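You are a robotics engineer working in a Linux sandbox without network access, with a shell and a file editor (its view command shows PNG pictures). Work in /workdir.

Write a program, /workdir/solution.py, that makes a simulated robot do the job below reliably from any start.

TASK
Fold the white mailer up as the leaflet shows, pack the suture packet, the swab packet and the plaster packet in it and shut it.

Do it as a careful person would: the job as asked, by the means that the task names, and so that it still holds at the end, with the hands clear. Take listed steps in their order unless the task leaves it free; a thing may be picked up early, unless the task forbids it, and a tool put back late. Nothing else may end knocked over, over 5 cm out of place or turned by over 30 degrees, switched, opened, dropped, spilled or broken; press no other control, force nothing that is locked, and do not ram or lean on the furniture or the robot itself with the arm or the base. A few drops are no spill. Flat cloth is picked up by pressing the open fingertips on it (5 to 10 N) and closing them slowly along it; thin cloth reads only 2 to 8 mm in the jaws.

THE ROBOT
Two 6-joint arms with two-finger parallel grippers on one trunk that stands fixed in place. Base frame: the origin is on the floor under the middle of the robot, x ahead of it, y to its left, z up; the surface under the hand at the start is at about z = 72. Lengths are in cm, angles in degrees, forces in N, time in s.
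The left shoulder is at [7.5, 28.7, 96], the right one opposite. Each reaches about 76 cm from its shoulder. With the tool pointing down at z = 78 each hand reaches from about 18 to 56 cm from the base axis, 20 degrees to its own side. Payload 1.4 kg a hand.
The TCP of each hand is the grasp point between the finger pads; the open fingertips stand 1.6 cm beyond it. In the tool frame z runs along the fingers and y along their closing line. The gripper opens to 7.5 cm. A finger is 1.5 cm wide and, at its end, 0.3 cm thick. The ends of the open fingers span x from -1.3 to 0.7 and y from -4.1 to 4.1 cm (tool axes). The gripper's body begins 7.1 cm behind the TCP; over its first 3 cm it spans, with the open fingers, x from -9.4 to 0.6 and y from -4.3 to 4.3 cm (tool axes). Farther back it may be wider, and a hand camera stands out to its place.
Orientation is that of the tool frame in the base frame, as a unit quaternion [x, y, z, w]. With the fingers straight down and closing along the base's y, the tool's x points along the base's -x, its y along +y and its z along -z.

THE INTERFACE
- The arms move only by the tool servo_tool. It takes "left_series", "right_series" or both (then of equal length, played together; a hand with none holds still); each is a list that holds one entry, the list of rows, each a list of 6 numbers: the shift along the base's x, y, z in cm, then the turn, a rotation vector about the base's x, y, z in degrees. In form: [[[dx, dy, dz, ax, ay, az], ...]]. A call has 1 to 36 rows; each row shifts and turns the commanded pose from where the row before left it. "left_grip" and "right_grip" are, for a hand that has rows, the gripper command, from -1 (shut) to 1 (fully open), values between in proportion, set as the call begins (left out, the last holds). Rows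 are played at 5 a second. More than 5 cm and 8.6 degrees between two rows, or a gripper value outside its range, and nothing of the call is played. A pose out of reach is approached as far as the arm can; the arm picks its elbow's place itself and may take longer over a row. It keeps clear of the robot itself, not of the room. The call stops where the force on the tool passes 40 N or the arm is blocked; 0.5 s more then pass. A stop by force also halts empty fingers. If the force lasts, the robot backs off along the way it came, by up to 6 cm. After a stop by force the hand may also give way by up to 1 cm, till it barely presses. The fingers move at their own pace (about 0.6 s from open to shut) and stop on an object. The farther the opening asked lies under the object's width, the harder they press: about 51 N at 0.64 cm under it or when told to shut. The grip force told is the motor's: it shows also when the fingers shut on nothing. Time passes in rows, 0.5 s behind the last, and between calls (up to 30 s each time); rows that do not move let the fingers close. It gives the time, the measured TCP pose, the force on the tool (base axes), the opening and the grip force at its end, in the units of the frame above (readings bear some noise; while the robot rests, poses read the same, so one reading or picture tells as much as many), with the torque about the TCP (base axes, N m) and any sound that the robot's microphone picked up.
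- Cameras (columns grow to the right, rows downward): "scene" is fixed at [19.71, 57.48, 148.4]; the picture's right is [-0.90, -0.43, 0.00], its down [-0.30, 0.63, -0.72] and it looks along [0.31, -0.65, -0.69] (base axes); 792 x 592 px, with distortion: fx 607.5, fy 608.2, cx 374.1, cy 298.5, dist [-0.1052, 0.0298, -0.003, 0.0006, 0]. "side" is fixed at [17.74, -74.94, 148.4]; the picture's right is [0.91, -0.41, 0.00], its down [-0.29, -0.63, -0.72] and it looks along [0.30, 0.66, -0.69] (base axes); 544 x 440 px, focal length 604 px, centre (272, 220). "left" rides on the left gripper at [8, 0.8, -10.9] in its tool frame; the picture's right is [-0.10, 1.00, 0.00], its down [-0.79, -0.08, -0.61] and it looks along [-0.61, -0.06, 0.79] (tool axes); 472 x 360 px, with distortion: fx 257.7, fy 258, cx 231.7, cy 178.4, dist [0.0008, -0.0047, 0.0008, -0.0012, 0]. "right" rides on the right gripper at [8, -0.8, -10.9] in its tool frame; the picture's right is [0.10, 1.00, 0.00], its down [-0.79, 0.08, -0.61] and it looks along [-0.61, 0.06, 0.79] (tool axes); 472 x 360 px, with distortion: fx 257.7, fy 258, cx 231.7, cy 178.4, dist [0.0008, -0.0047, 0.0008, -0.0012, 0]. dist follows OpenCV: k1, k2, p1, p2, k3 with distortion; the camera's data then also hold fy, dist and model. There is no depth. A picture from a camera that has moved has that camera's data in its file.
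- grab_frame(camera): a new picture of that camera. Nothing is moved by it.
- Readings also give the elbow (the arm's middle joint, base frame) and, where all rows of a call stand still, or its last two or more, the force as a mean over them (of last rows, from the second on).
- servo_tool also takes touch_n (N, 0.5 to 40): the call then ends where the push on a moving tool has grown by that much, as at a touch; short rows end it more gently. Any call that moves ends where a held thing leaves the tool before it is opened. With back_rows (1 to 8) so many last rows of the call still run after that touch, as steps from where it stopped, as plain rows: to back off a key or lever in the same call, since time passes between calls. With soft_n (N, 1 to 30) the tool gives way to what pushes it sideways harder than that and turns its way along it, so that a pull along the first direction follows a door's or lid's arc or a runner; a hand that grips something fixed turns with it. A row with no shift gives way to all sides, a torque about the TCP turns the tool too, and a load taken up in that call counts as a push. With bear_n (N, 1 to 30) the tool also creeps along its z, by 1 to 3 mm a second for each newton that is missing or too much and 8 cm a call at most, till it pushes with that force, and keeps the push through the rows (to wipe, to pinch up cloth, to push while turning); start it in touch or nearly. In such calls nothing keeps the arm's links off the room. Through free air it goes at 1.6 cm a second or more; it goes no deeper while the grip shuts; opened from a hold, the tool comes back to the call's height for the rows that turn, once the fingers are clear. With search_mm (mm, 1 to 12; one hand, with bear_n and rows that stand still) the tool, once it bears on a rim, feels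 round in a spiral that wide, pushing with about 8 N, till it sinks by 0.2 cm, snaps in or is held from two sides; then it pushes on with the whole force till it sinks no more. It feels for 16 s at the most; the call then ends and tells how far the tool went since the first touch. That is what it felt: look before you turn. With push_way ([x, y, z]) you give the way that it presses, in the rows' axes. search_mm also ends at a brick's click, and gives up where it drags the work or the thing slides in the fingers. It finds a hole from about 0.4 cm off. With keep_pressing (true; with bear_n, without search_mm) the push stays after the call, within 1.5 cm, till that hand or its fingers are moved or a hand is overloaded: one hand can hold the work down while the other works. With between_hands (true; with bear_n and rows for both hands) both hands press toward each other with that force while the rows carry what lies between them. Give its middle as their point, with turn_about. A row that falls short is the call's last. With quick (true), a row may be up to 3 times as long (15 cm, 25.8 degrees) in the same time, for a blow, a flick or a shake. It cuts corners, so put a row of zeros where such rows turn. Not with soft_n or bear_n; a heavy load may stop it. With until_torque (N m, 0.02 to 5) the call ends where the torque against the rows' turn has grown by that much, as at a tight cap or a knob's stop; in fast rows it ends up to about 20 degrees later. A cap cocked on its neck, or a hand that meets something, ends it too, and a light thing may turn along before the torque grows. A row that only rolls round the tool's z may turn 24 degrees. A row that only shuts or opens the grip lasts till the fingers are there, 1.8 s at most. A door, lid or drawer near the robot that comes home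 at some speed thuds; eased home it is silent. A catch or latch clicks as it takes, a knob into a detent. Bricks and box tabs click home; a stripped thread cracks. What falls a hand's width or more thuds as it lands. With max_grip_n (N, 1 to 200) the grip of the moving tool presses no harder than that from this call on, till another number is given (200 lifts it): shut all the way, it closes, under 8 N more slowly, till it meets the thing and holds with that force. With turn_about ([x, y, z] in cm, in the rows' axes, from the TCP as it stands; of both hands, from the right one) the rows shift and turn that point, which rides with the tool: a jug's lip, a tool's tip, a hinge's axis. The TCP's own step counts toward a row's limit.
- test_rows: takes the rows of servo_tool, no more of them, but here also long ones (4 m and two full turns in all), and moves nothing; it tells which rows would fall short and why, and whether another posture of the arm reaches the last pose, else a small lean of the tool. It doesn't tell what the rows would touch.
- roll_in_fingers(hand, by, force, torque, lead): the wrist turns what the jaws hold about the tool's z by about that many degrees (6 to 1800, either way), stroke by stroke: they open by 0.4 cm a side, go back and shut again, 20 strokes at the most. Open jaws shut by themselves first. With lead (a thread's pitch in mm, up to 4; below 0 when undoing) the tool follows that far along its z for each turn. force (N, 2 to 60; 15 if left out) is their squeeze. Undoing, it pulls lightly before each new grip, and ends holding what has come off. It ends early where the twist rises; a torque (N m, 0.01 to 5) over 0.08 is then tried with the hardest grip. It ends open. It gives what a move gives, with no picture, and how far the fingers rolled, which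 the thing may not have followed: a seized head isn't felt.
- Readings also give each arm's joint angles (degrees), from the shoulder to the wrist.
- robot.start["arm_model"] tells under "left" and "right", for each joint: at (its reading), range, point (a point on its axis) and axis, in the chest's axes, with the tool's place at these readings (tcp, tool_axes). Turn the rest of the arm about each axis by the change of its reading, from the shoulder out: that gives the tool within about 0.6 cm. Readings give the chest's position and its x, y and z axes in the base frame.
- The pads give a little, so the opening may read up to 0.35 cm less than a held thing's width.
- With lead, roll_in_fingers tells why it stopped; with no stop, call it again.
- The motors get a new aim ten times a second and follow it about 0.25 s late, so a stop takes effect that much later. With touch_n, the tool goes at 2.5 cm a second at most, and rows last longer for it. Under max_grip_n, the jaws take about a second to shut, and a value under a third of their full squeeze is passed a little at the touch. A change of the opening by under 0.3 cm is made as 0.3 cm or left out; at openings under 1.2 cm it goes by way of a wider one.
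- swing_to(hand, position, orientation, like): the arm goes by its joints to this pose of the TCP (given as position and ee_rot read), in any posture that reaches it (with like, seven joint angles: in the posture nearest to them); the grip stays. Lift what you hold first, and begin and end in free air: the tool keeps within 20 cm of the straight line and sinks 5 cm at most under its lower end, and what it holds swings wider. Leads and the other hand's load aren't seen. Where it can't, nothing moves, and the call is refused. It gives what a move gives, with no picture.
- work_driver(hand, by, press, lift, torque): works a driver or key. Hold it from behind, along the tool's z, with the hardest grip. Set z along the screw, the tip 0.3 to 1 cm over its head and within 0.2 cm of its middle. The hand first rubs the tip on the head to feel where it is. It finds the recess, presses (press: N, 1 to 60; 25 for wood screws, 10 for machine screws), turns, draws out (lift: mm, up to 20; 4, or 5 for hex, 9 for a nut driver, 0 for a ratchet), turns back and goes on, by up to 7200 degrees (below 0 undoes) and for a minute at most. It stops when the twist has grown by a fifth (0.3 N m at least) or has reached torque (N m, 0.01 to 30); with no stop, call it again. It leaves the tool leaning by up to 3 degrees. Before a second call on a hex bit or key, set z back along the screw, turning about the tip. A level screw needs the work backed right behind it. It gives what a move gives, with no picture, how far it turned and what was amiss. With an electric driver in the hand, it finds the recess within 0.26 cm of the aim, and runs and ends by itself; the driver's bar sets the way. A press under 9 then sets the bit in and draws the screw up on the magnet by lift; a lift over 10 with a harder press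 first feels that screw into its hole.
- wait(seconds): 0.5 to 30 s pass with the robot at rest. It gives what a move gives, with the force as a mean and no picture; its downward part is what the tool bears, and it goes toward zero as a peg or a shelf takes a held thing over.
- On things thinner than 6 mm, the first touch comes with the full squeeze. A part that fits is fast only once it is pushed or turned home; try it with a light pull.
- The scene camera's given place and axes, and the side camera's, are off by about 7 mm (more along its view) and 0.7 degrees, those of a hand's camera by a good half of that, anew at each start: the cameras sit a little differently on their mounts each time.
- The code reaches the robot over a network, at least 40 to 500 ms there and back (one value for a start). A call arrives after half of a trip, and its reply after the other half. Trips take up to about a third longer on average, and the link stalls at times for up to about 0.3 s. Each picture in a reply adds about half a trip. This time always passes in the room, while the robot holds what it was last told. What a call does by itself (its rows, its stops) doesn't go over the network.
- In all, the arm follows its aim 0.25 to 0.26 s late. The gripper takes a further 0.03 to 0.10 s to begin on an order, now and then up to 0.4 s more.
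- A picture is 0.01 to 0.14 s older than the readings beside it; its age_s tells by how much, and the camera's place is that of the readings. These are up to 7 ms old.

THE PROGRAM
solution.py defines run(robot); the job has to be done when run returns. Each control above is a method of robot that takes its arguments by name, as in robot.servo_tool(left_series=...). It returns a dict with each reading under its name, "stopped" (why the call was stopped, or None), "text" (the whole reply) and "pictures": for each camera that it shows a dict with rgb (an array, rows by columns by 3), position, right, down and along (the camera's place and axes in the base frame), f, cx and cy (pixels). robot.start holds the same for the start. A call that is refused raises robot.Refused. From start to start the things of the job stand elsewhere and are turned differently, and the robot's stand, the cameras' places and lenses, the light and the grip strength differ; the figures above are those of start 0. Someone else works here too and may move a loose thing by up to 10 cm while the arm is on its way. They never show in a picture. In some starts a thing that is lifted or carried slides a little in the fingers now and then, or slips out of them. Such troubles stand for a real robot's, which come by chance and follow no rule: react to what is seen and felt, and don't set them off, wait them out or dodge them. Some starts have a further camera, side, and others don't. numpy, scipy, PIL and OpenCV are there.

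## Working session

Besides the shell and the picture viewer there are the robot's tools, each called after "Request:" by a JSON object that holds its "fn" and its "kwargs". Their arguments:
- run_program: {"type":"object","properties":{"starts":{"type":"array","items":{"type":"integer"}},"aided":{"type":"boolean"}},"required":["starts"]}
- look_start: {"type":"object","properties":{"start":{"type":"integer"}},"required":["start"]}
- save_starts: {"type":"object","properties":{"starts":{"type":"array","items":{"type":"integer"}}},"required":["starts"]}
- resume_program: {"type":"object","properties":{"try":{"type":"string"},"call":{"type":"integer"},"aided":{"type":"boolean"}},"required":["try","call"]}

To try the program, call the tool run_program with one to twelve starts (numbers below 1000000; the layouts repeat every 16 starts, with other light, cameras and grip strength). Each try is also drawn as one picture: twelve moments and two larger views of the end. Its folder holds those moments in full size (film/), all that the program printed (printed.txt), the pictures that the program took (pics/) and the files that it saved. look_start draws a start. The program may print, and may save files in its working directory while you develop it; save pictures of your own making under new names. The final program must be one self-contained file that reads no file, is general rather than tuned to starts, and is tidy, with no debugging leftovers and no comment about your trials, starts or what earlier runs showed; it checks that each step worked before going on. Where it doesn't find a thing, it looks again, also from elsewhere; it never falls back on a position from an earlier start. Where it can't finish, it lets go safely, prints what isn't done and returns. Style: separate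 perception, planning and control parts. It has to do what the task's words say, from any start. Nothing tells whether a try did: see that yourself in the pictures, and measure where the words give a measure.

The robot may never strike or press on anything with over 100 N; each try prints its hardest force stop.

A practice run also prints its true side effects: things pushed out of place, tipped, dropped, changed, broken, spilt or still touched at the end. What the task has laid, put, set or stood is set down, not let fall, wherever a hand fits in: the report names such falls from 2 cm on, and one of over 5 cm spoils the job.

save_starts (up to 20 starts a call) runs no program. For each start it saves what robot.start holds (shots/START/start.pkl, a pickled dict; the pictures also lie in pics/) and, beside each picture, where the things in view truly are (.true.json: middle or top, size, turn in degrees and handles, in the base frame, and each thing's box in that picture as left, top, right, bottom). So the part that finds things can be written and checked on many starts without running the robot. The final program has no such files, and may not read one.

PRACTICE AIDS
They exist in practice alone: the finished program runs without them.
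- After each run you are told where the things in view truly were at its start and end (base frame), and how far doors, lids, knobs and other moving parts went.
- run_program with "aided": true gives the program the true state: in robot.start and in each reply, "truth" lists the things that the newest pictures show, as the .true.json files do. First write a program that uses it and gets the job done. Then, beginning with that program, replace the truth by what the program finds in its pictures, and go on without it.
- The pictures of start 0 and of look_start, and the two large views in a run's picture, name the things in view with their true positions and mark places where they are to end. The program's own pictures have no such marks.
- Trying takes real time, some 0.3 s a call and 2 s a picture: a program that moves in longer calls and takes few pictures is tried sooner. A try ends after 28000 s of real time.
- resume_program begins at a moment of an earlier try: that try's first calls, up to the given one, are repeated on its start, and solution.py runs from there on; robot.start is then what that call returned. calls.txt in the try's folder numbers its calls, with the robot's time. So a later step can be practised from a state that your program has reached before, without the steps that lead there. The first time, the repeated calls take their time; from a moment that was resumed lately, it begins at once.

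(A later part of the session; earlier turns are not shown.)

View /workdir/tmp/m.png

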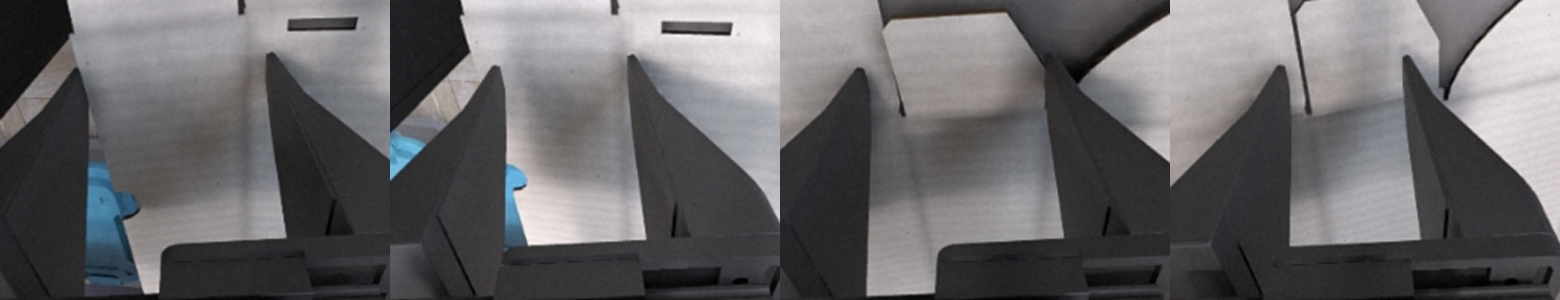

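```bash
cd /workdir && ls && ls src dev runs && wc -l src/*.py dev/*.py
```

```text
build.py
dev
pics
runs
shots
solution.py
src
start0
tmp
tools_mosaic.py
dev:
__pycache__
cal_extract.py
cal_fit.py
dry.py
e1.py
flatfit.py
gen_cal.py
gen_guard.py
geo.py
hooks.py
kin.py
lg.sh
lib.py
load.py
mos.py
rect.py
resume.txt
sim.py
tape.py

runs:
002_start4
003_start10
004_start10
005_start10
006_start10
007_start10
008_start10
009_start10
010_start3
011_start10
012_start10
013_start10
014_start10
015_start10
016_start10
017_start10
018_start10
019_start10
019_start26
019_start3
019_start9
020_start0
020_start26
020_start42
020_start7
020_start8
021_start3
022_start3
023_start3

src:
00_head.py
10_model.py
20_arm.py
30_see.py
40_plan.py
50_ctl.py
60_job.py
   64 src/00_head.py
   85 src/10_model.py
  109 src/20_arm.py
  216 src/30_see.py
   72 src/40_plan.py
  150 src/50_ctl.py
  116 src/60_job.py
   21 dev/cal_extract.py
   47 dev/cal_fit.py
   39 dev/dry.py
   22 dev/e1.py
   42 dev/flatfit.py
   29 dev/gen_cal.py
   15 dev/gen_guard.py
  130 dev/geo.py
   32 dev/hooks.py
   68 dev/kin.py
  117 dev/lib.py
    9 dev/load.py
   12 dev/mos.py
    7 dev/rect.py
  141 dev/sim.py
   45 dev/tape.py
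 1588 total
```

```bash
cd /workdir && cat src/00_head.py src/10_model.py src/20_arm.py src/40_plan.py
```

```text
"""Folds the white mailer up, packs the three packets in it and shuts it.

Lengths are in cm, angles in degrees, forces in N. The mailer's own frame has its origin on the
table under the middle of its floor, u toward the lid, v to the left of that and z up.
"""
from dataclasses import dataclass, field, replace

import cv2
import numpy as np
from scipy.ndimage import map_coordinates
from scipy.spatial.transform import Rotation

TABLE_Z = 72.0
LEFT, RIGHT = 1, -1
SIDE_NAME = {LEFT: "left", RIGHT: "right"}


class Trouble(Exception):
    """A step did not go as planned."""


# ======================================================================================
# Geometry
# ======================================================================================

def unit(vector):
    vector = np.asarray(vector, float)
    return vector / np.linalg.norm(vector, axis=-1, keepdims=True)


def cross_matrix(a):
    return np.array([[0, -a[2], a[1]], [a[2], 0, -a[0]], [-a[1], a[0], 0]])


def rotation(rotvec):
    """Matrix of a rotation vector in degrees."""
    return cv2.Rodrigues(np.radians(np.asarray(rotvec, float)))[0]


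def rotvec_of(matrix):
    return np.degrees(Rotation.from_matrix(matrix).as_rotvec())


def about_z(angle):
    return rotation([0, 0, angle])


def cosd(angle):
    return np.cos(np.radians(angle))


def sind(angle):
    return np.sin(np.radians(angle))


def wrapped(angle, period=360):
    return (angle + period / 2) % period - period / 2


def steps(first, last, most):
    """Evenly spaced values from first to last, no more than `most` apart."""
    return np.linspace(first, last, int(np.ceil(abs(last - first) / most)) + 1)


# ======================================================================================
# The mailer: panels joined by creases
# ======================================================================================

CARD = 0.3
HALF_DEPTH, HALF_WIDTH, HEIGHT = 5.4, 9.32, 6.32
LID_DEPTH = 10.48


@dataclass
class Panel:
    parent: str
    crease: tuple       # a point (u, v) of the crease that joins it to its parent, on the flat blank
    axis: tuple         # direction (u, v) about which it folds up
    outline: list       # convex outline on the flat blank


def rectangle(u0, u1, v0, v1):
    return [(u0, v0), (u1, v0), (u1, v1), (u0, v1)]


def part(side, name):
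    return f"{SIDE_NAME[side]} {name}"


def make_panels():
    tuck = [(22.2, 7.9), (25.9, 7.85), (26.9, 7.55), (27.6, 6.85), (27.9, 5.85)]
    ear = [(5.85, 9.0), (5.85, 13.7), (6.2, 14.1), (9.95, 14.1), (11.35, 11.7), (11.4, 9.0)]
    wing = [(11.9, 8.25), (12.6, 10.3), (14.2, 12.3), (16.4, 13.75), (19.6, 13.75), (21.45, 8.25)]
    panels = {
        "floor": Panel("", (0, 0), (0, 0), rectangle(-5.4, 5.4, -9.32, 9.32)),
        "front wall": Panel("floor", (-5.4, 0), (0, 1), rectangle(-11.7, -5.4, -9.1, 9.1)),
        "back wall": Panel("floor", (5.4, 0), (0, -1), rectangle(5.4, 11.72, -9.1, 9.1)),
        "lid": Panel("back wall", (11.72, 0), (0, -1), rectangle(11.72, 22.2, -8.35, 8.35)),
        "tuck flap": Panel("lid", (22.2, 0), (0, -1), [(u, -v) for u, v in tuck] + tuck[::-1]),
    }
    for side in (LEFT, RIGHT):
        for name, parent, crease, outline in (
                ("front ear", "front wall", 9.0, [(-u, v) for u, v in ear]),
                ("back ear", "back wall", 9.0, ear),
                ("outer wall", "floor", 9.32, rectangle(-5.52, 5.52, 9.32, 15.64)),
                ("wall top", part(side, "outer wall"), 15.64, rectangle(-5.15, 5.15, 15.64, 16.3)),
                ("inner wall", part(side, "wall top"), 16.3,
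                 [(-5.15, 16.3), (5.15, 16.3), (4.85, 22.5), (-4.85, 22.5)]),
                ("lid wing", "lid", 8.25, wing)):
            panels[part(side, name)] = Panel(parent, (0, side * crease), (side, 0),
                                             [(u, side * v) for u, v in outline])
    for panel in panels.values():
        outline = np.array(panel.outline, float)
        turns_left = cv2.contourArea(np.float32(outline), oriented=True) > 0
        panel.outline = outline if turns_left else outline[::-1]
    return panels


PANELS = make_panels()
CREASES = [name for name in PANELS if name != "floor"]


@dataclass
class Mailer:
    """Where the mailer lies and how far each crease is folded."""
    x: float
    y: float
    yaw: float
    folds: dict = field(default_factory=lambda: dict.fromkeys(CREASES, 0.0))

    @property
    def origin(self):
        return np.array([self.x, self.y, TABLE_Z])

    def with_folds(self, folds):
        return replace(self, folds={**self.folds, **folds})

    def panel_frames(self):
        """For each panel, the turn and shift that take it from the flat blank to where it is."""
        frames = {"floor": (about_z(self.yaw), self.origin)}
        for name in CREASES:
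            panel = PANELS[name]
            turn = rotation(np.array([*panel.axis, 0]) * self.folds[name])
            pivot = np.array([*panel.crease, CARD / 2])
            parent_turn, parent_shift = frames[panel.parent]
            frames[name] = parent_turn @ turn, parent_turn @ (pivot - turn @ pivot) + parent_shift
        return frames


# ======================================================================================
# The arms: kinematics, and how the true pose differs from the one that is read
# ======================================================================================

JOINTS = [0, 1, 3, 4, 5, 6]                                     # of the seven that are listed
STIFFNESS = np.array([75, 80, 72, 13, 11, 9.0])                 # N m per rad
FRICTION_LAG = np.array([0.35, 1.16, 0.85, 0.77, 0.68, 0.7])    # reading behind the command
BACKLASH = np.array([0.17, 0.08, 0.03, 0.04, 0.11, 0.09])       # link behind the reading
SAG = np.array([0, 0.02, 0, 0.3, 1.3, 0.4])                     # reading off the command, deg per N m
FLEX = np.array([0, 0.04, -0.03, 0.5, 1.15, 0])                 # link off the reading, deg per N m
# Spread of what calibration finds: joint zeros, camera mount (shift, turn), arm foot (shift, turn).
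CALIBRATION_SPREAD = np.repeat([0.8, 2.5, 0.3, 0.35, 1.0, 0.8], 3)


class Arm:
    def __init__(self, start, side):
        model = start["arm_model"][SIDE_NAME[side]]
        chest, axes = np.array(start["chest position"]), np.array(start["chest axes"])
        self.home = np.array(model["at"])[JOINTS]
        self.limits = np.array(model["range"])[JOINTS].T
        self.points = np.array(model["point"])[JOINTS] @ axes + chest
        self.axes = unit(np.array(model["axis"])[JOINTS] @ axes)
        self.tcp = np.array(model["tcp"]) @ axes + chest
        self.tool = Rotation.from_matrix((np.array(model["tool_axes"]) @ axes).T).as_matrix()
        self.errors = np.zeros(len(CALIBRATION_SPREAD))

    def chain(self, q):
        """TCP, tool axes, and a point and the direction of each joint's axis."""
        turn, shift, points, axes = np.eye(3), np.zeros(3), [], []
        for point, axis, angle in zip(self.points, self.axes, q - self.home):
            points.append(turn @ point + shift)
            axes.append(turn @ axis)
            turn = turn @ rotation(axis * angle)
            shift = points[-1] - turn @ point
        return turn @ self.tcp + shift, turn @ self.tool, np.array(points), np.array(axes)

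    def pose(self, q):
        return self.chain(q)[:2]

    def solve(self, position, turn, q):
        """Joint angles near q for a pose of the TCP; None if it is out of reach."""
        for _ in range(40):
            tcp, tool, points, axes = self.chain(q)
            error = np.r_[position - tcp, 15 * np.radians(rotvec_of(turn @ tool.T))]
            if np.linalg.norm(error) < 0.01:
                return q
            jacobian = np.vstack([np.cross(axes, tcp - points).T, 15 * axes.T])
            step = np.degrees(jacobian.T @ np.linalg.solve(jacobian @ jacobian.T + 0.3 * np.eye(6), error))
            q = np.clip(q + step * min(1, 25 / np.abs(step).max()), *self.limits)
        return None

    def torques(self, q, point, force):
        """What each joint bears when a force acts on the hand at a point."""
        _, _, points, axes = self.chain(q)
        return np.cross(axes, point - points) @ force / 100

    def weight_torques(self, q):
        tcp, tool, points, axes = self.chain(q)
        masses = ((1, 1.0, (points[1] + points[2]) / 2), (2, 1.1, (points[2] + points[3]) / 2),
                  (3, 0.5, 0.8 * points[3] + 0.2 * tcp), (5, 0.8, tcp + tool @ [-3, 0, -12]))
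        return sum(np.cross(axes, middle - points)[:, 2] * (np.arange(6) <= link) * -0.0981 * mass
                   for link, mass, middle in masses)

    def joint_errors(self, q, moving):
        return self.errors[:6] + FLEX * self.weight_torques(q) - BACKLASH * moving

    def true_pose(self, q, moving):
        """Where the TCP truly is at these readings; `moving` tells each joint's last direction."""
        tcp, tool = self.pose(q + self.joint_errors(q, moving))
        foot, tilt = self.points[0], rotation(self.errors[15:])
        return foot + self.errors[12:15] + tilt @ (tcp - foot), tilt @ tool

    def readings_for(self, position, turn, q):
        """Readings near q at which the TCP truly has this pose, backlash aside."""
        foot, tilt = self.points[0], rotation(self.errors[15:])
        errors = self.joint_errors(q, 0)
        found = self.solve(foot + tilt.T @ (position - foot - self.errors[12:15]), tilt.T @ turn, q + errors)
        return None if found is None else found - errors

    def true_camera(self, view):
        """Place and axes (rows) of the hand's camera when it took this view."""
        tcp, tool = view.read_pose
        true_tcp, true_tool = self.true_pose(view.joints, view.moving)
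        offset = tool.T @ (view.read_position - tcp) + self.errors[6:9]
        return true_tcp + true_tool @ offset, view.read_axes @ tool @ (true_tool @ rotation(self.errors[9:12])).T

    def calibrate(self, sightings):
        """Fits the arm's errors to (view, found camera place, found axes, covariance) of several views."""
        for _ in range(4):
            normal, right = np.diag(CALIBRATION_SPREAD ** -2), -self.errors / CALIBRATION_SPREAD ** 2
            misfits = []
            for view, position, axes, covariance in sightings:
                expected, expected_axes = self.true_camera(view)
                misfit = np.r_[position - expected, rotvec_of(axes.T @ expected_axes)]
                _, tool, points, joint_axes = self.chain(view.joints)
                by_joints = np.vstack([np.radians(np.cross(joint_axes, expected - points).T), joint_axes.T])
                by_foot = np.eye(6)
                by_foot[:3, 3:] = -np.radians(cross_matrix(expected - points[0]))
                jacobian = np.hstack([by_joints, np.kron(np.eye(2), tool), by_foot])
                weight = np.linalg.inv(covariance + 0.1 ** 2 * by_joints @ by_joints.T + 0.03 ** 2 * np.eye(6))
                misfits.append(np.sqrt(misfit @ weight @ misfit / 6))
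                if self.errors.any():
                    weight = weight / (1 + (misfits[-1] / 3) ** 2)
                normal += jacobian.T @ weight @ jacobian
                right += jacobian.T @ weight @ misfit
            self.errors = self.errors + np.linalg.solve(normal, right)
        return np.array(misfits)


# ======================================================================================
# Planning: waypoints in the mailer's frame
# ======================================================================================

OPEN = 7.5
TIP = np.array([-0.3, 0, 1.6])      # the end of the shut fingers in the tool frame
SLOW, STEADY, FAST = 0.4, 1.0, 3.0  # cm a row


@dataclass
class Waypoint:
    side: int
    point: np.ndarray
    turn: np.ndarray
    push: np.ndarray    # the force that the hand is to exert there
    at: np.ndarray      # the point of the hand that is meant, in the tool frame
    pace: float


def posture(camera, pitch=0.0, roll=0.0):
    """Tool axes of a hand that points down, with its camera toward the azimuth `camera`.

    It leans toward its camera by `pitch`, and toward the azimuth camera + 90 by `roll`.
    """
    return about_z(camera) @ rotation([-roll, 0, 0]) @ rotation([0, pitch, 0]) @ np.diag([1.0, -1, -1])


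def lowest(turn):
    """The point of the shut fingers' end that meets a level surface first."""
    return TIP + [np.clip(-3 * turn[2, 0], -0.5, 0.5), 0, 0]


def fingertip(turn, which, opening):
    """The same for one open finger's pad: +1 is the one toward which a positive roll leans."""
    return lowest(turn) + [0, -which * opening / 2, 0]


class Place:
    """Makes waypoints for one hand in the mailer's frame, mirrored so that v runs to the hand's side."""

    def __init__(self, mailer, side):
        self.mailer, self.side, self.origin = mailer, side, mailer.origin
        self.mirror = np.diag([1.0, side, 1.0])
        self.axes = about_z(mailer.yaw) @ self.mirror

    def __call__(self, point, turn, pace=STEADY, push=(0, 0, 0), at=TIP):
        return Waypoint(self.side, self.origin + self.axes @ point, self.axes @ turn @ self.mirror,
                        self.axes @ push, self.mirror @ at, pace)

    def local(self, point):
        return self.axes.T @ (point - self.origin)

    def behind(self, name, spot, gap, folds):
        """The point `gap` off a panel's outer face, at a spot of the flat blank, if it were folded so."""
        turn, shift = self.mailer.with_folds(folds).panel_frames()[name]
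        return self.local(turn @ self.mirror @ [*spot, -gap] + shift)

    def sweep(self, name, keys, pace=STEADY):
        """Waypoints behind a panel as it folds, through keys (fold, u, v, gap, posture)."""
        way = []
        for (*first, first_turn), (*last, last_turn) in zip(keys, keys[1:]):
            for share in steps(0, 1, 8 / max(abs(last[0] - first[0]), 8))[bool(way):]:
                fold, u, v, gap = first + share * (np.array(last) - first)
                turn = rotation(share * rotvec_of(last_turn @ first_turn.T)) @ first_turn
                way.append(self(self.behind(name, (u, v), gap, {name: fold}), turn, pace))
        return way


def parked(side):
    return Place(Mailer(0, 0, 0), side)((30, 33, 24), posture(170), FAST)
```

```bash
cd /workdir && cat src/50_ctl.py src/60_job.py dev/hooks.py dev/e1.py
```

```text
# ======================================================================================
# Control
# ======================================================================================

class Hand:
    """Turns waypoints into rows, feeding friction, sag and the wanted push forward."""

    def __init__(self, start, side):
        self.side, self.name = side, SIDE_NAME[side]
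        self.arm = Arm(start, side)
        self.read(start)
        self.forget_plan()

    def read(self, reply):
        self.joints = np.array(reply[f"{self.name}_joint angles"])[JOINTS]
        self.read_pose = (np.array(reply[f"{self.name}_position"]),
                          Rotation.from_quat(reply[f"{self.name}_ee_rot"]).as_matrix())
        self.opening = reply[f"{self.name}_opening"]
        self.force = np.array(reply[f"{self.name}_wrist_force"])

    def forget_plan(self):
        """Starts afresh from the readings."""
        self.planned, self.moving, self.push, self.load = self.joints, np.zeros(6), np.zeros(3), np.zeros(6)
        self.command = self.read_pose

    def pose(self):
        return self.arm.true_pose(self.joints - FLEX * self.load, self.moving)

    def point(self, at=TIP):
        tcp, turn = self.pose()
        return tcp + turn @ at

    def rows_to_joints(self, q, at=TIP, push=np.zeros(3)):
        self.moving = np.clip(self.moving + 4 * (q - self.planned) / FRICTION_LAG, -1, 1)
        self.planned, self.push = q, push
        tcp, tool = self.arm.pose(q)
        self.load = self.arm.torques(q, tcp + tool @ at, push)
        aim = (q + (FRICTION_LAG + BACKLASH) * self.moving - SAG * self.arm.weight_torques(q)
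               + (np.degrees(1 / STIFFNESS) + FLEX) * self.load)
        position, turn = self.arm.pose(np.clip(aim, self.arm.limits[0] + 0.5, self.arm.limits[1] - 0.5))
        row = np.r_[position - self.command[0], rotvec_of(turn @ self.command[1].T)]
        self.command = position, turn
        count = int(max(np.linalg.norm(row[:3]) / 4.9, np.linalg.norm(row[3:]) / 8.5)) + 1
        return [row / count] * count

    def rows_through(self, waypoints):
        rows = []
        for goal in waypoints:
            tcp, turn = self.arm.true_pose(self.planned, 0)
            point, push = tcp + turn @ goal.at, self.push
            twist = rotvec_of(goal.turn @ turn.T)
            count = int(max(np.linalg.norm(goal.point - point) / goal.pace,
                            np.linalg.norm(twist) / min(7.5, 4 * goal.pace),
                            np.linalg.norm(goal.push - push) / 4)) + 1
            for share in np.arange(1, count + 1) / count:
                now = rotation(twist * share) @ turn
                q = self.arm.readings_for(point + share * (goal.point - point) - now @ goal.at, now, self.planned)
                if q is None:
                    raise Trouble(f"the {self.name} hand can't reach {np.round(goal.point)}")
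                rows += self.rows_to_joints(q, goal.at, push + share * (goal.push - push))
        return rows

    def rows_by_joints(self, goal):
        """Rows to a waypoint along a straight line in the joints' angles."""
        first = self.planned
        last = self.arm.readings_for(goal.point - goal.turn @ goal.at, goal.turn, first)
        if last is None:
            raise Trouble(f"the {self.name} hand can't reach {np.round(goal.point)}")
        count = int((np.abs(last - first) / [4, 4, 5, 6, 6, 8]).max()) + 1
        return [row for share in np.arange(1, count + 1) / count
                for row in self.rows_to_joints(first + share * (last - first))]

    def trim(self, gain=0.6):
        """In free air: makes up for the distance between the planned pose and the one read."""
        wanted, wanted_turn = self.arm.pose(self.planned + BACKLASH * self.moving)
        position, turn = self.arm.pose(self.joints)
        self.command = (self.command[0] + gain * (position - wanted),
                        rotation(gain * rotvec_of(turn @ wanted_turn.T)) @ self.command[1])


class Crew:
    """The two hands and the cameras."""

    def __init__(self, robot):
        self.robot = robot
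        self.hands = {side: Hand(robot.start, side) for side in (LEFT, RIGHT)}
        self.sounds = []

    def take(self, reply):
        for hand in self.hands.values():
            hand.read(reply)
        self.sounds += [value for key, value in reply.items() if "sound" in key and value]
        if reply["stopped"] or any("out of reach" in key for key in reply):
            for hand in self.hands.values():
                hand.forget_plan()
            raise Trouble(reply["stopped"] or "a hand fell short of its pose")

    def play(self, rows, openings=None, rest=1, **options):
        """Plays rows ({side: rows}) together, with the grippers set to `openings` ({side: cm})."""
        openings = openings or {}
        rows = {side: rows.get(side, []) for side in {*rows, *openings}}
        length = max(map(len, rows.values())) + rest
        for first in range(0, length, 36):
            call = dict(options)
            for side, own in rows.items():
                padded = own + [np.zeros(6)] * (length - len(own))
                call[f"{SIDE_NAME[side]}_series"] = [np.array(padded[first:first + 36]).tolist()]
            for side, opening in openings.items():
                call[f"{SIDE_NAME[side]}_grip"] = float(np.clip(2 * opening / OPEN - 1, -1, 1))
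            self.take(self.robot.servo_tool(**call))

    def follow(self, *waypoints, openings=None, **options):
        """Leads each hand through its own waypoints, both at once."""
        sides = {goal.side for goal in waypoints}
        self.play({side: self.hands[side].rows_through([goal for goal in waypoints if goal.side == side])
                   for side in sides}, openings, **options)

    def approach(self, *waypoints, **options):
        """Follows waypoints through free air and trims what is left over at the last."""
        self.follow(*waypoints, **options)
        for side in {goal.side for goal in waypoints}:
            self.hands[side].trim()

    def swing(self, *waypoints, openings=None):
        """Takes each hand through its waypoints by the joints, in free air."""
        rows = {}
        for goal in waypoints:
            rows.setdefault(goal.side, []).extend(self.hands[goal.side].rows_by_joints(goal))
        self.play(rows, openings, rest=2)
        for side in rows:
            self.hands[side].trim(0.4)

    def grip(self, side, opening, force=200, rest=4):
        self.play({}, {side: opening}, rest=rest, max_grip_n=force)
        return self.hands[side].opening

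    def wait(self, seconds):
        self.take(self.robot.wait(seconds=seconds))

    def look(self, camera):
        """A view from a fixed camera (by name) or from a hand's (by side)."""
        name = SIDE_NAME.get(camera, camera)
        view = View(self.robot.grab_frame(camera=name)["pictures"][name])
        if camera in self.hands:
            hand = self.hands[camera]
            view.read_pose, view.joints, view.moving = hand.read_pose, hand.joints, hand.moving
            view.position, view.axes = hand.arm.true_camera(view)
        return view


# ======================================================================================
# The job
# ======================================================================================

DOWN = np.array([0, 0, -1.0])


class Job:
    def __init__(self, robot):
        self.crew = Crew(robot)
        self.mailer, self.pins = None, {}

    def place(self, side):
        return Place(self.mailer, side)

    def pinch_up(self, side, spot, camera, way, width, tilt=48, pitch=0):
        """Takes a flat flap between a finger on its root and one behind its edge, and tilts it up."""
        crew, at, push = self.crew, self.place(side), 11 * DOWN
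        root, level = np.array([*spot, CARD]), posture(camera, 0, -2.7 * way)
        pad, tilted = fingertip(level, way, OPEN), posture(camera, pitch, tilt * way)
        crew.swing(at(root + [0, 0, 8], level, at=pad), openings={side: OPEN})
        crew.approach(at(root + [0, 0, 1.5], level, at=pad))
        crew.follow(at(root, level, SLOW, at=pad), at(root, level, push=push, at=pad))
        root, pad = at.local(crew.hands[side].point(pad)) * [1, 1, 0] + [0, 0, CARD], fingertip(level, way, width)
        crew.follow(at(root, level, 0.05, push, pad), at(root, posture(camera, 0, 1 * way), 0.13, push, pad),
                    openings={side: 0}, max_grip_n=8)
        for a in (8,16,24,32): #DEV
            crew.follow(at(root, posture(camera, 0, a * way), 1.0, push, pad)); self.crew.look(side) #DEV
        crew.follow(at(root, tilted, 1.0, push, pad))
        crew.grip(side, crew.hands[side].opening + 0.8, rest=2)
        crew.follow(at(root, tilted, at=pad), at(root - 2 * tilted[:, 2], tilted, at=pad),
                    at(root + [0, 0, 8], posture(camera, pitch, 20 * way), FAST, at=pad))

    def pin(self, side, spot, turn, opening=OPEN, force=10):
        """Holds the card down with both fingertips."""
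        crew, at = self.crew, self.place(side)
        corner, point = lowest(turn), np.array([*spot, CARD])
        crew.swing(at(point + [0, 2, 12], turn, at=corner), openings={side: opening})
        crew.approach(at(point + [0, 0, 1.5], turn, at=corner))
        crew.follow(at(point, turn, SLOW, at=corner), at(point, turn, push=force * DOWN, at=corner))
        self.pins[side] = point, turn, corner, force

    def unpin(self, side):
        point, turn, corner, _ = self.pins.pop(side)
        at = self.place(side)
        point = at.local(self.crew.hands[side].point(corner))
        self.crew.follow(at(point, turn, at=corner), at(point + [0, 0, 2], turn, SLOW, at=corner),
                         at(point + [0, 3, 12], turn, FAST, at=corner))

    def drag(self, side, goal):
        """Slides the mailer to a goal (x, y, yaw) with the hand that pins it."""
        point, turn, corner, force = self.pins[side]
        start = np.array([self.mailer.x, self.mailer.y, self.mailer.yaw])
        way, poses = [], start + np.outer(steps(0, 1, 0.1), goal - start)
        for before, after in zip(poses, poses[1:]):
            first, at = (Place(Mailer(*pose), side) for pose in (before, after))
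            step = point - at.local(first(point, turn).point)
            way.append(at(point, turn, 0.8, 8 * DOWN + 3 * step / (np.linalg.norm(step) + 0.05), corner))
        self.crew.follow(*way, at(point, turn, push=force * DOWN, at=corner))
        self.mailer = replace(self.mailer, x=goal[0], y=goal[1], yaw=goal[2])

    def calibrate(self, side):
        crew, views = self.crew, []
        at = Place(Mailer(np.clip(self.mailer.x, 37, 44), np.clip(self.mailer.y, -9, 9), 0), side)
        for point, turn in (((0, 14, 10), posture(180, 10)), ((0, 12, 10), posture(180, 10, 35)),
                            ((-6, 8, 10), posture(90, 25, -30)), ((-4, 8, 10), posture(150, 25, -25)),
                            ((10, 13, 11), posture(180, 10, -50)), ((6, 10, 10), posture(90, 30, 35)),
                            ((0, 16, 10), posture(90, 35))):
            crew.swing(at(point, turn), openings={side: OPEN})
            views.append(crew.look(side))
        crew.swing(parked(side))
        return calibrate_arm(crew.hands[side].arm, views, self.mailer)

    def back_wall(self, side):
        crew, at, name = self.crew, self.place(side), "back wall"
        now, low, upright = self.mailer.folds[name], posture(180, 25, -50), posture(150, 0, -35)
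        crew.swing(at((18, 17, 14), low), openings={side: 0})
        crew.follow(*at.sweep(name, [(now, 23.3, 15, 2.5, low), (now, 23.3, 6.3, 2.5, low),
                                     (now + 10, 23.3, 6.3, 1.2, low), (90, 23.3, 6.3, 0.6, posture(180, 10, -45)),
                                     (130, 22.3, 6.3, 0.3, upright), (156, 21.5, 6.3, 0.2, upright)]))
        crew.wait(10)
        crew.follow(*at.sweep(name, [(156, 21.5, 6.3, 0.2, upright), (130, 22.3, 6.3, 0.3, upright),
                                     (80, 23.3, 6.3, 1, posture(180, 10, -45)),
                                     (80, 23.3, 17, 1, posture(180, 10, -45))], 2))

    def front_wall(self, side):
        crew, at, name = self.crew, self.place(side), "front wall"
        now, low, high = self.mailer.folds[name], posture(90, 25, 30), posture(90, 25, 5)
        crew.swing(at((-12, 16, 12), high), openings={side: 0})
        crew.follow(at((-13.3, 5, 5), high, FAST),
                    *at.sweep(name, [(now, -12.3, 5, 1.6, low), (now, -10.7, 5, 1.6, low), (60, -10.3, 5, 0.9, low),
                                     (100, -10.3, 5, 0.3, low), (156, -10.3, 5, 0.2, high)]))
        crew.wait(10)
        crew.follow(*at.sweep(name, [(156, -10.3, 5, 0.2, high), (110, -10.3, 5, 0.5, low), (75, -10.3, 5, 1, low),
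                                     (75, -15, 5, 1, high)], 2))

    def front_ear(self, side):
        crew, at, name = self.crew, self.place(side), part(side, "front ear")
        now, first, last = self.mailer.folds[name], posture(90, 40, 20), posture(90, 35, -5)
        crew.follow(at((-9, 14, 11), first, FAST))
        crew.follow(*at.sweep(name, [(now, -7.4, 13.2, 2, first), (now + 10, -7.4, 13.2, 0.4, first),
                                     (90, -7.4, 13.2, 0.5, posture(90, 45, 5)), (156, -7.4, 13.2, 0.2, last)], 0.8))
        crew.wait(10)
        crew.follow(*at.sweep(name, [(156, -7.4, 13.2, 0.2, last), (110, -7.4, 13.2, 0.5, posture(90, 40, 10)),
                                     (75, -7.4, 13.2, 1, posture(90, 40, 10))], 1.5), at((-2, 19, 10), posture(90, 40, 10)))

    def back_ear(self, side):
        crew, at, name = self.crew, self.place(side), part(side, "back ear")
        now = self.mailer.folds[name]
        first, middle, last = posture(180, 10, -55), posture(180, 28, -50), posture(180, 44, -25)
        crew.swing(at((2, 21, 10), first), openings={side: 0})
        crew.follow(at((8, 18, 5), first, FAST),
                    *at.sweep(name, [(now, 7.6, 13, 2, first), (now + 10, 7.6, 13, 0.6, first), (90, 7.6, 13, 0.5, middle),
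                                     (125, 7.6, 13, 0.6, posture(180, 42, -40)), (154, 7.6, 13, 0.6, last)], 0.8))
        crew.wait(10)
        crew.follow(*at.sweep(name, [(154, 7.6, 13, 0.6, last), (125, 7.6, 13, 0.6, posture(180, 42, -40)), (75, 7.6, 13, 1, middle)], 1.5), at((0, 19, 10), middle))

# ---------------------------------------------------------------- development hooks
import sys; sys.path.insert(0,'/workdir/dev')
from tape import Tape
import inspect
np.set_printoptions(precision=1,suppress=True,linewidth=200)
def short(n): return n.replace('white mailer ','').replace('right ','R').replace('left ','L').replace(' wall','').replace('wall ','').replace('front ear','fe').replace('back ear','be').replace('lid wing','wing').replace(' flap','').replace('outer','out').replace('inner','in')
class Spy(Tape):
    def __init__(s,robot):
        super().__init__(robot); s.log=open('log.txt','w'); s.truth={}; s.shown={}; s.job=None; s.note(s.start)
    def note(s,r):
        for t in r.get('truth') or []: s.truth[t['name']]=t
    def true_mailer(s):
        m=s.truth['white mailer']; f=dict(s.job.mailer.folds) if s.job.mailer else dict.fromkeys(CREASES,0.)
        f.update({n:s.truth['white mailer '+n]['now'] for n in CREASES if 'white mailer '+n in s.truth})
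        return Mailer(*m['centre'][:2],wrapped(m['yaw']+90),f)
    def say(s,*a): print(*a,file=s.log,flush=True)
    def __getattr__(s,name):
        inner=Tape.__getattr__(s,name)
        def call(**a):
            r=inner(**a); s.note(r); who=[f.function for f in inspect.stack(0)[1:7] if f.function not in('play','take','<listcomp>','run')][:2]; txt=''
            if 'white mailer' in s.truth:
                m=s.true_mailer(); ch={n:v for n,v in m.folds.items() if abs(v-s.shown.get(n,0))>2}; s.shown.update(ch); tilt=s.truth['white mailer']['tilt']
                txt=f"box {m.x:.1f} {m.y:.1f} {m.yaw:.0f}{' T%d'%tilt if tilt>1 else ''} | "+' '.join(f'{short(n)}={v:.0f}' for n,v in ch.items())
                for side,h in s.job.crew.hands.items():
                    if h.name+'_series' in a:
                        h.read(r); tcp,turn=h.arm.true_pose(h.planned,0); P=Place(m,side)
                        txt+=f" | {h.name[0]} {P.local(h.point())} e{P.axes.T@(h.point()-tcp-turn@TIP)} r{P.axes.T@rotvec_of(h.pose()[1]@turn.T)*side} F{np.round(P.axes.T@-h.force).astype(int)} op{h.opening:.1f}"
            s.say(f"{s.n} t{r.get('t',0):.0f} {'<'.join(who)}",txt,*[f'{k}:{v}' for k,v in r.items() if v and ('sound' in k or k=='stopped' or 'reach' in k)]); return r
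        return call
def dev_job(robot):
    spy=Spy(robot); job=spy.job=Job(spy); return spy,job
def run(robot):
    spy,job=dev_job(robot); crew=job.crew
    def locate(side=None):
        if side:
            at=job.place(side)
            for p,t in(((0,21,15),posture(90,15)),((-4,20,16),posture(135,10))): crew.swing(at(p,t),openings={side:OPEN}); crew.look(side)
        job.mailer=spy.true_mailer()
    try:
        locate(); crew.swing(parked(1),parked(-1))
        for side in(1,-1): spy.say('cal',job.calibrate(side),crew.hands[side].arm.errors)
        job.pin(1,(0,0),posture(180)); job.drag(1,np.array([37,0,0.])); job.unpin(1); locate(1)
        crew.swing(job.place(1)((-8,8,12),posture(90,25))); job.pinch_up(1,(-4.6,6.5),90,-1,7.0,45,20); locate(1)
        job.pin(-1,(0,18.5),posture(90,38)); locate()
        crew.swing(job.place(1)((8,13,10),posture(90,30))); job.pinch_up(1,(4.3,10.8),90,1,6.9); locate(1)
        if job.mailer.folds['back wall']<8: return
        job.back_wall(1); locate(1); job.unpin(-1); crew.swing(parked(-1))
        job.pin(1,(-1.5,0),posture(180,20)); job.drag(1,np.array([43,0,0.])); job.unpin(1); locate(1); job.pin(-1,(0,18.5),posture(90,38)); locate()
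        if job.mailer.folds['front wall']<8: return
        job.front_wall(1); locate(1); job.front_ear(1); locate(); job.back_ear(1); locate(1)
        job.unpin(-1); job.pin(1,(0,18.5),posture(90,38)); locate(-1)
        crew.swing(job.place(-1)((-6,17,13),posture(90,40,20)),openings={-1:0}); job.front_ear(-1); locate(); job.back_ear(-1); locate(-1)
    except Trouble as e: print('TROUBLE',e)
```

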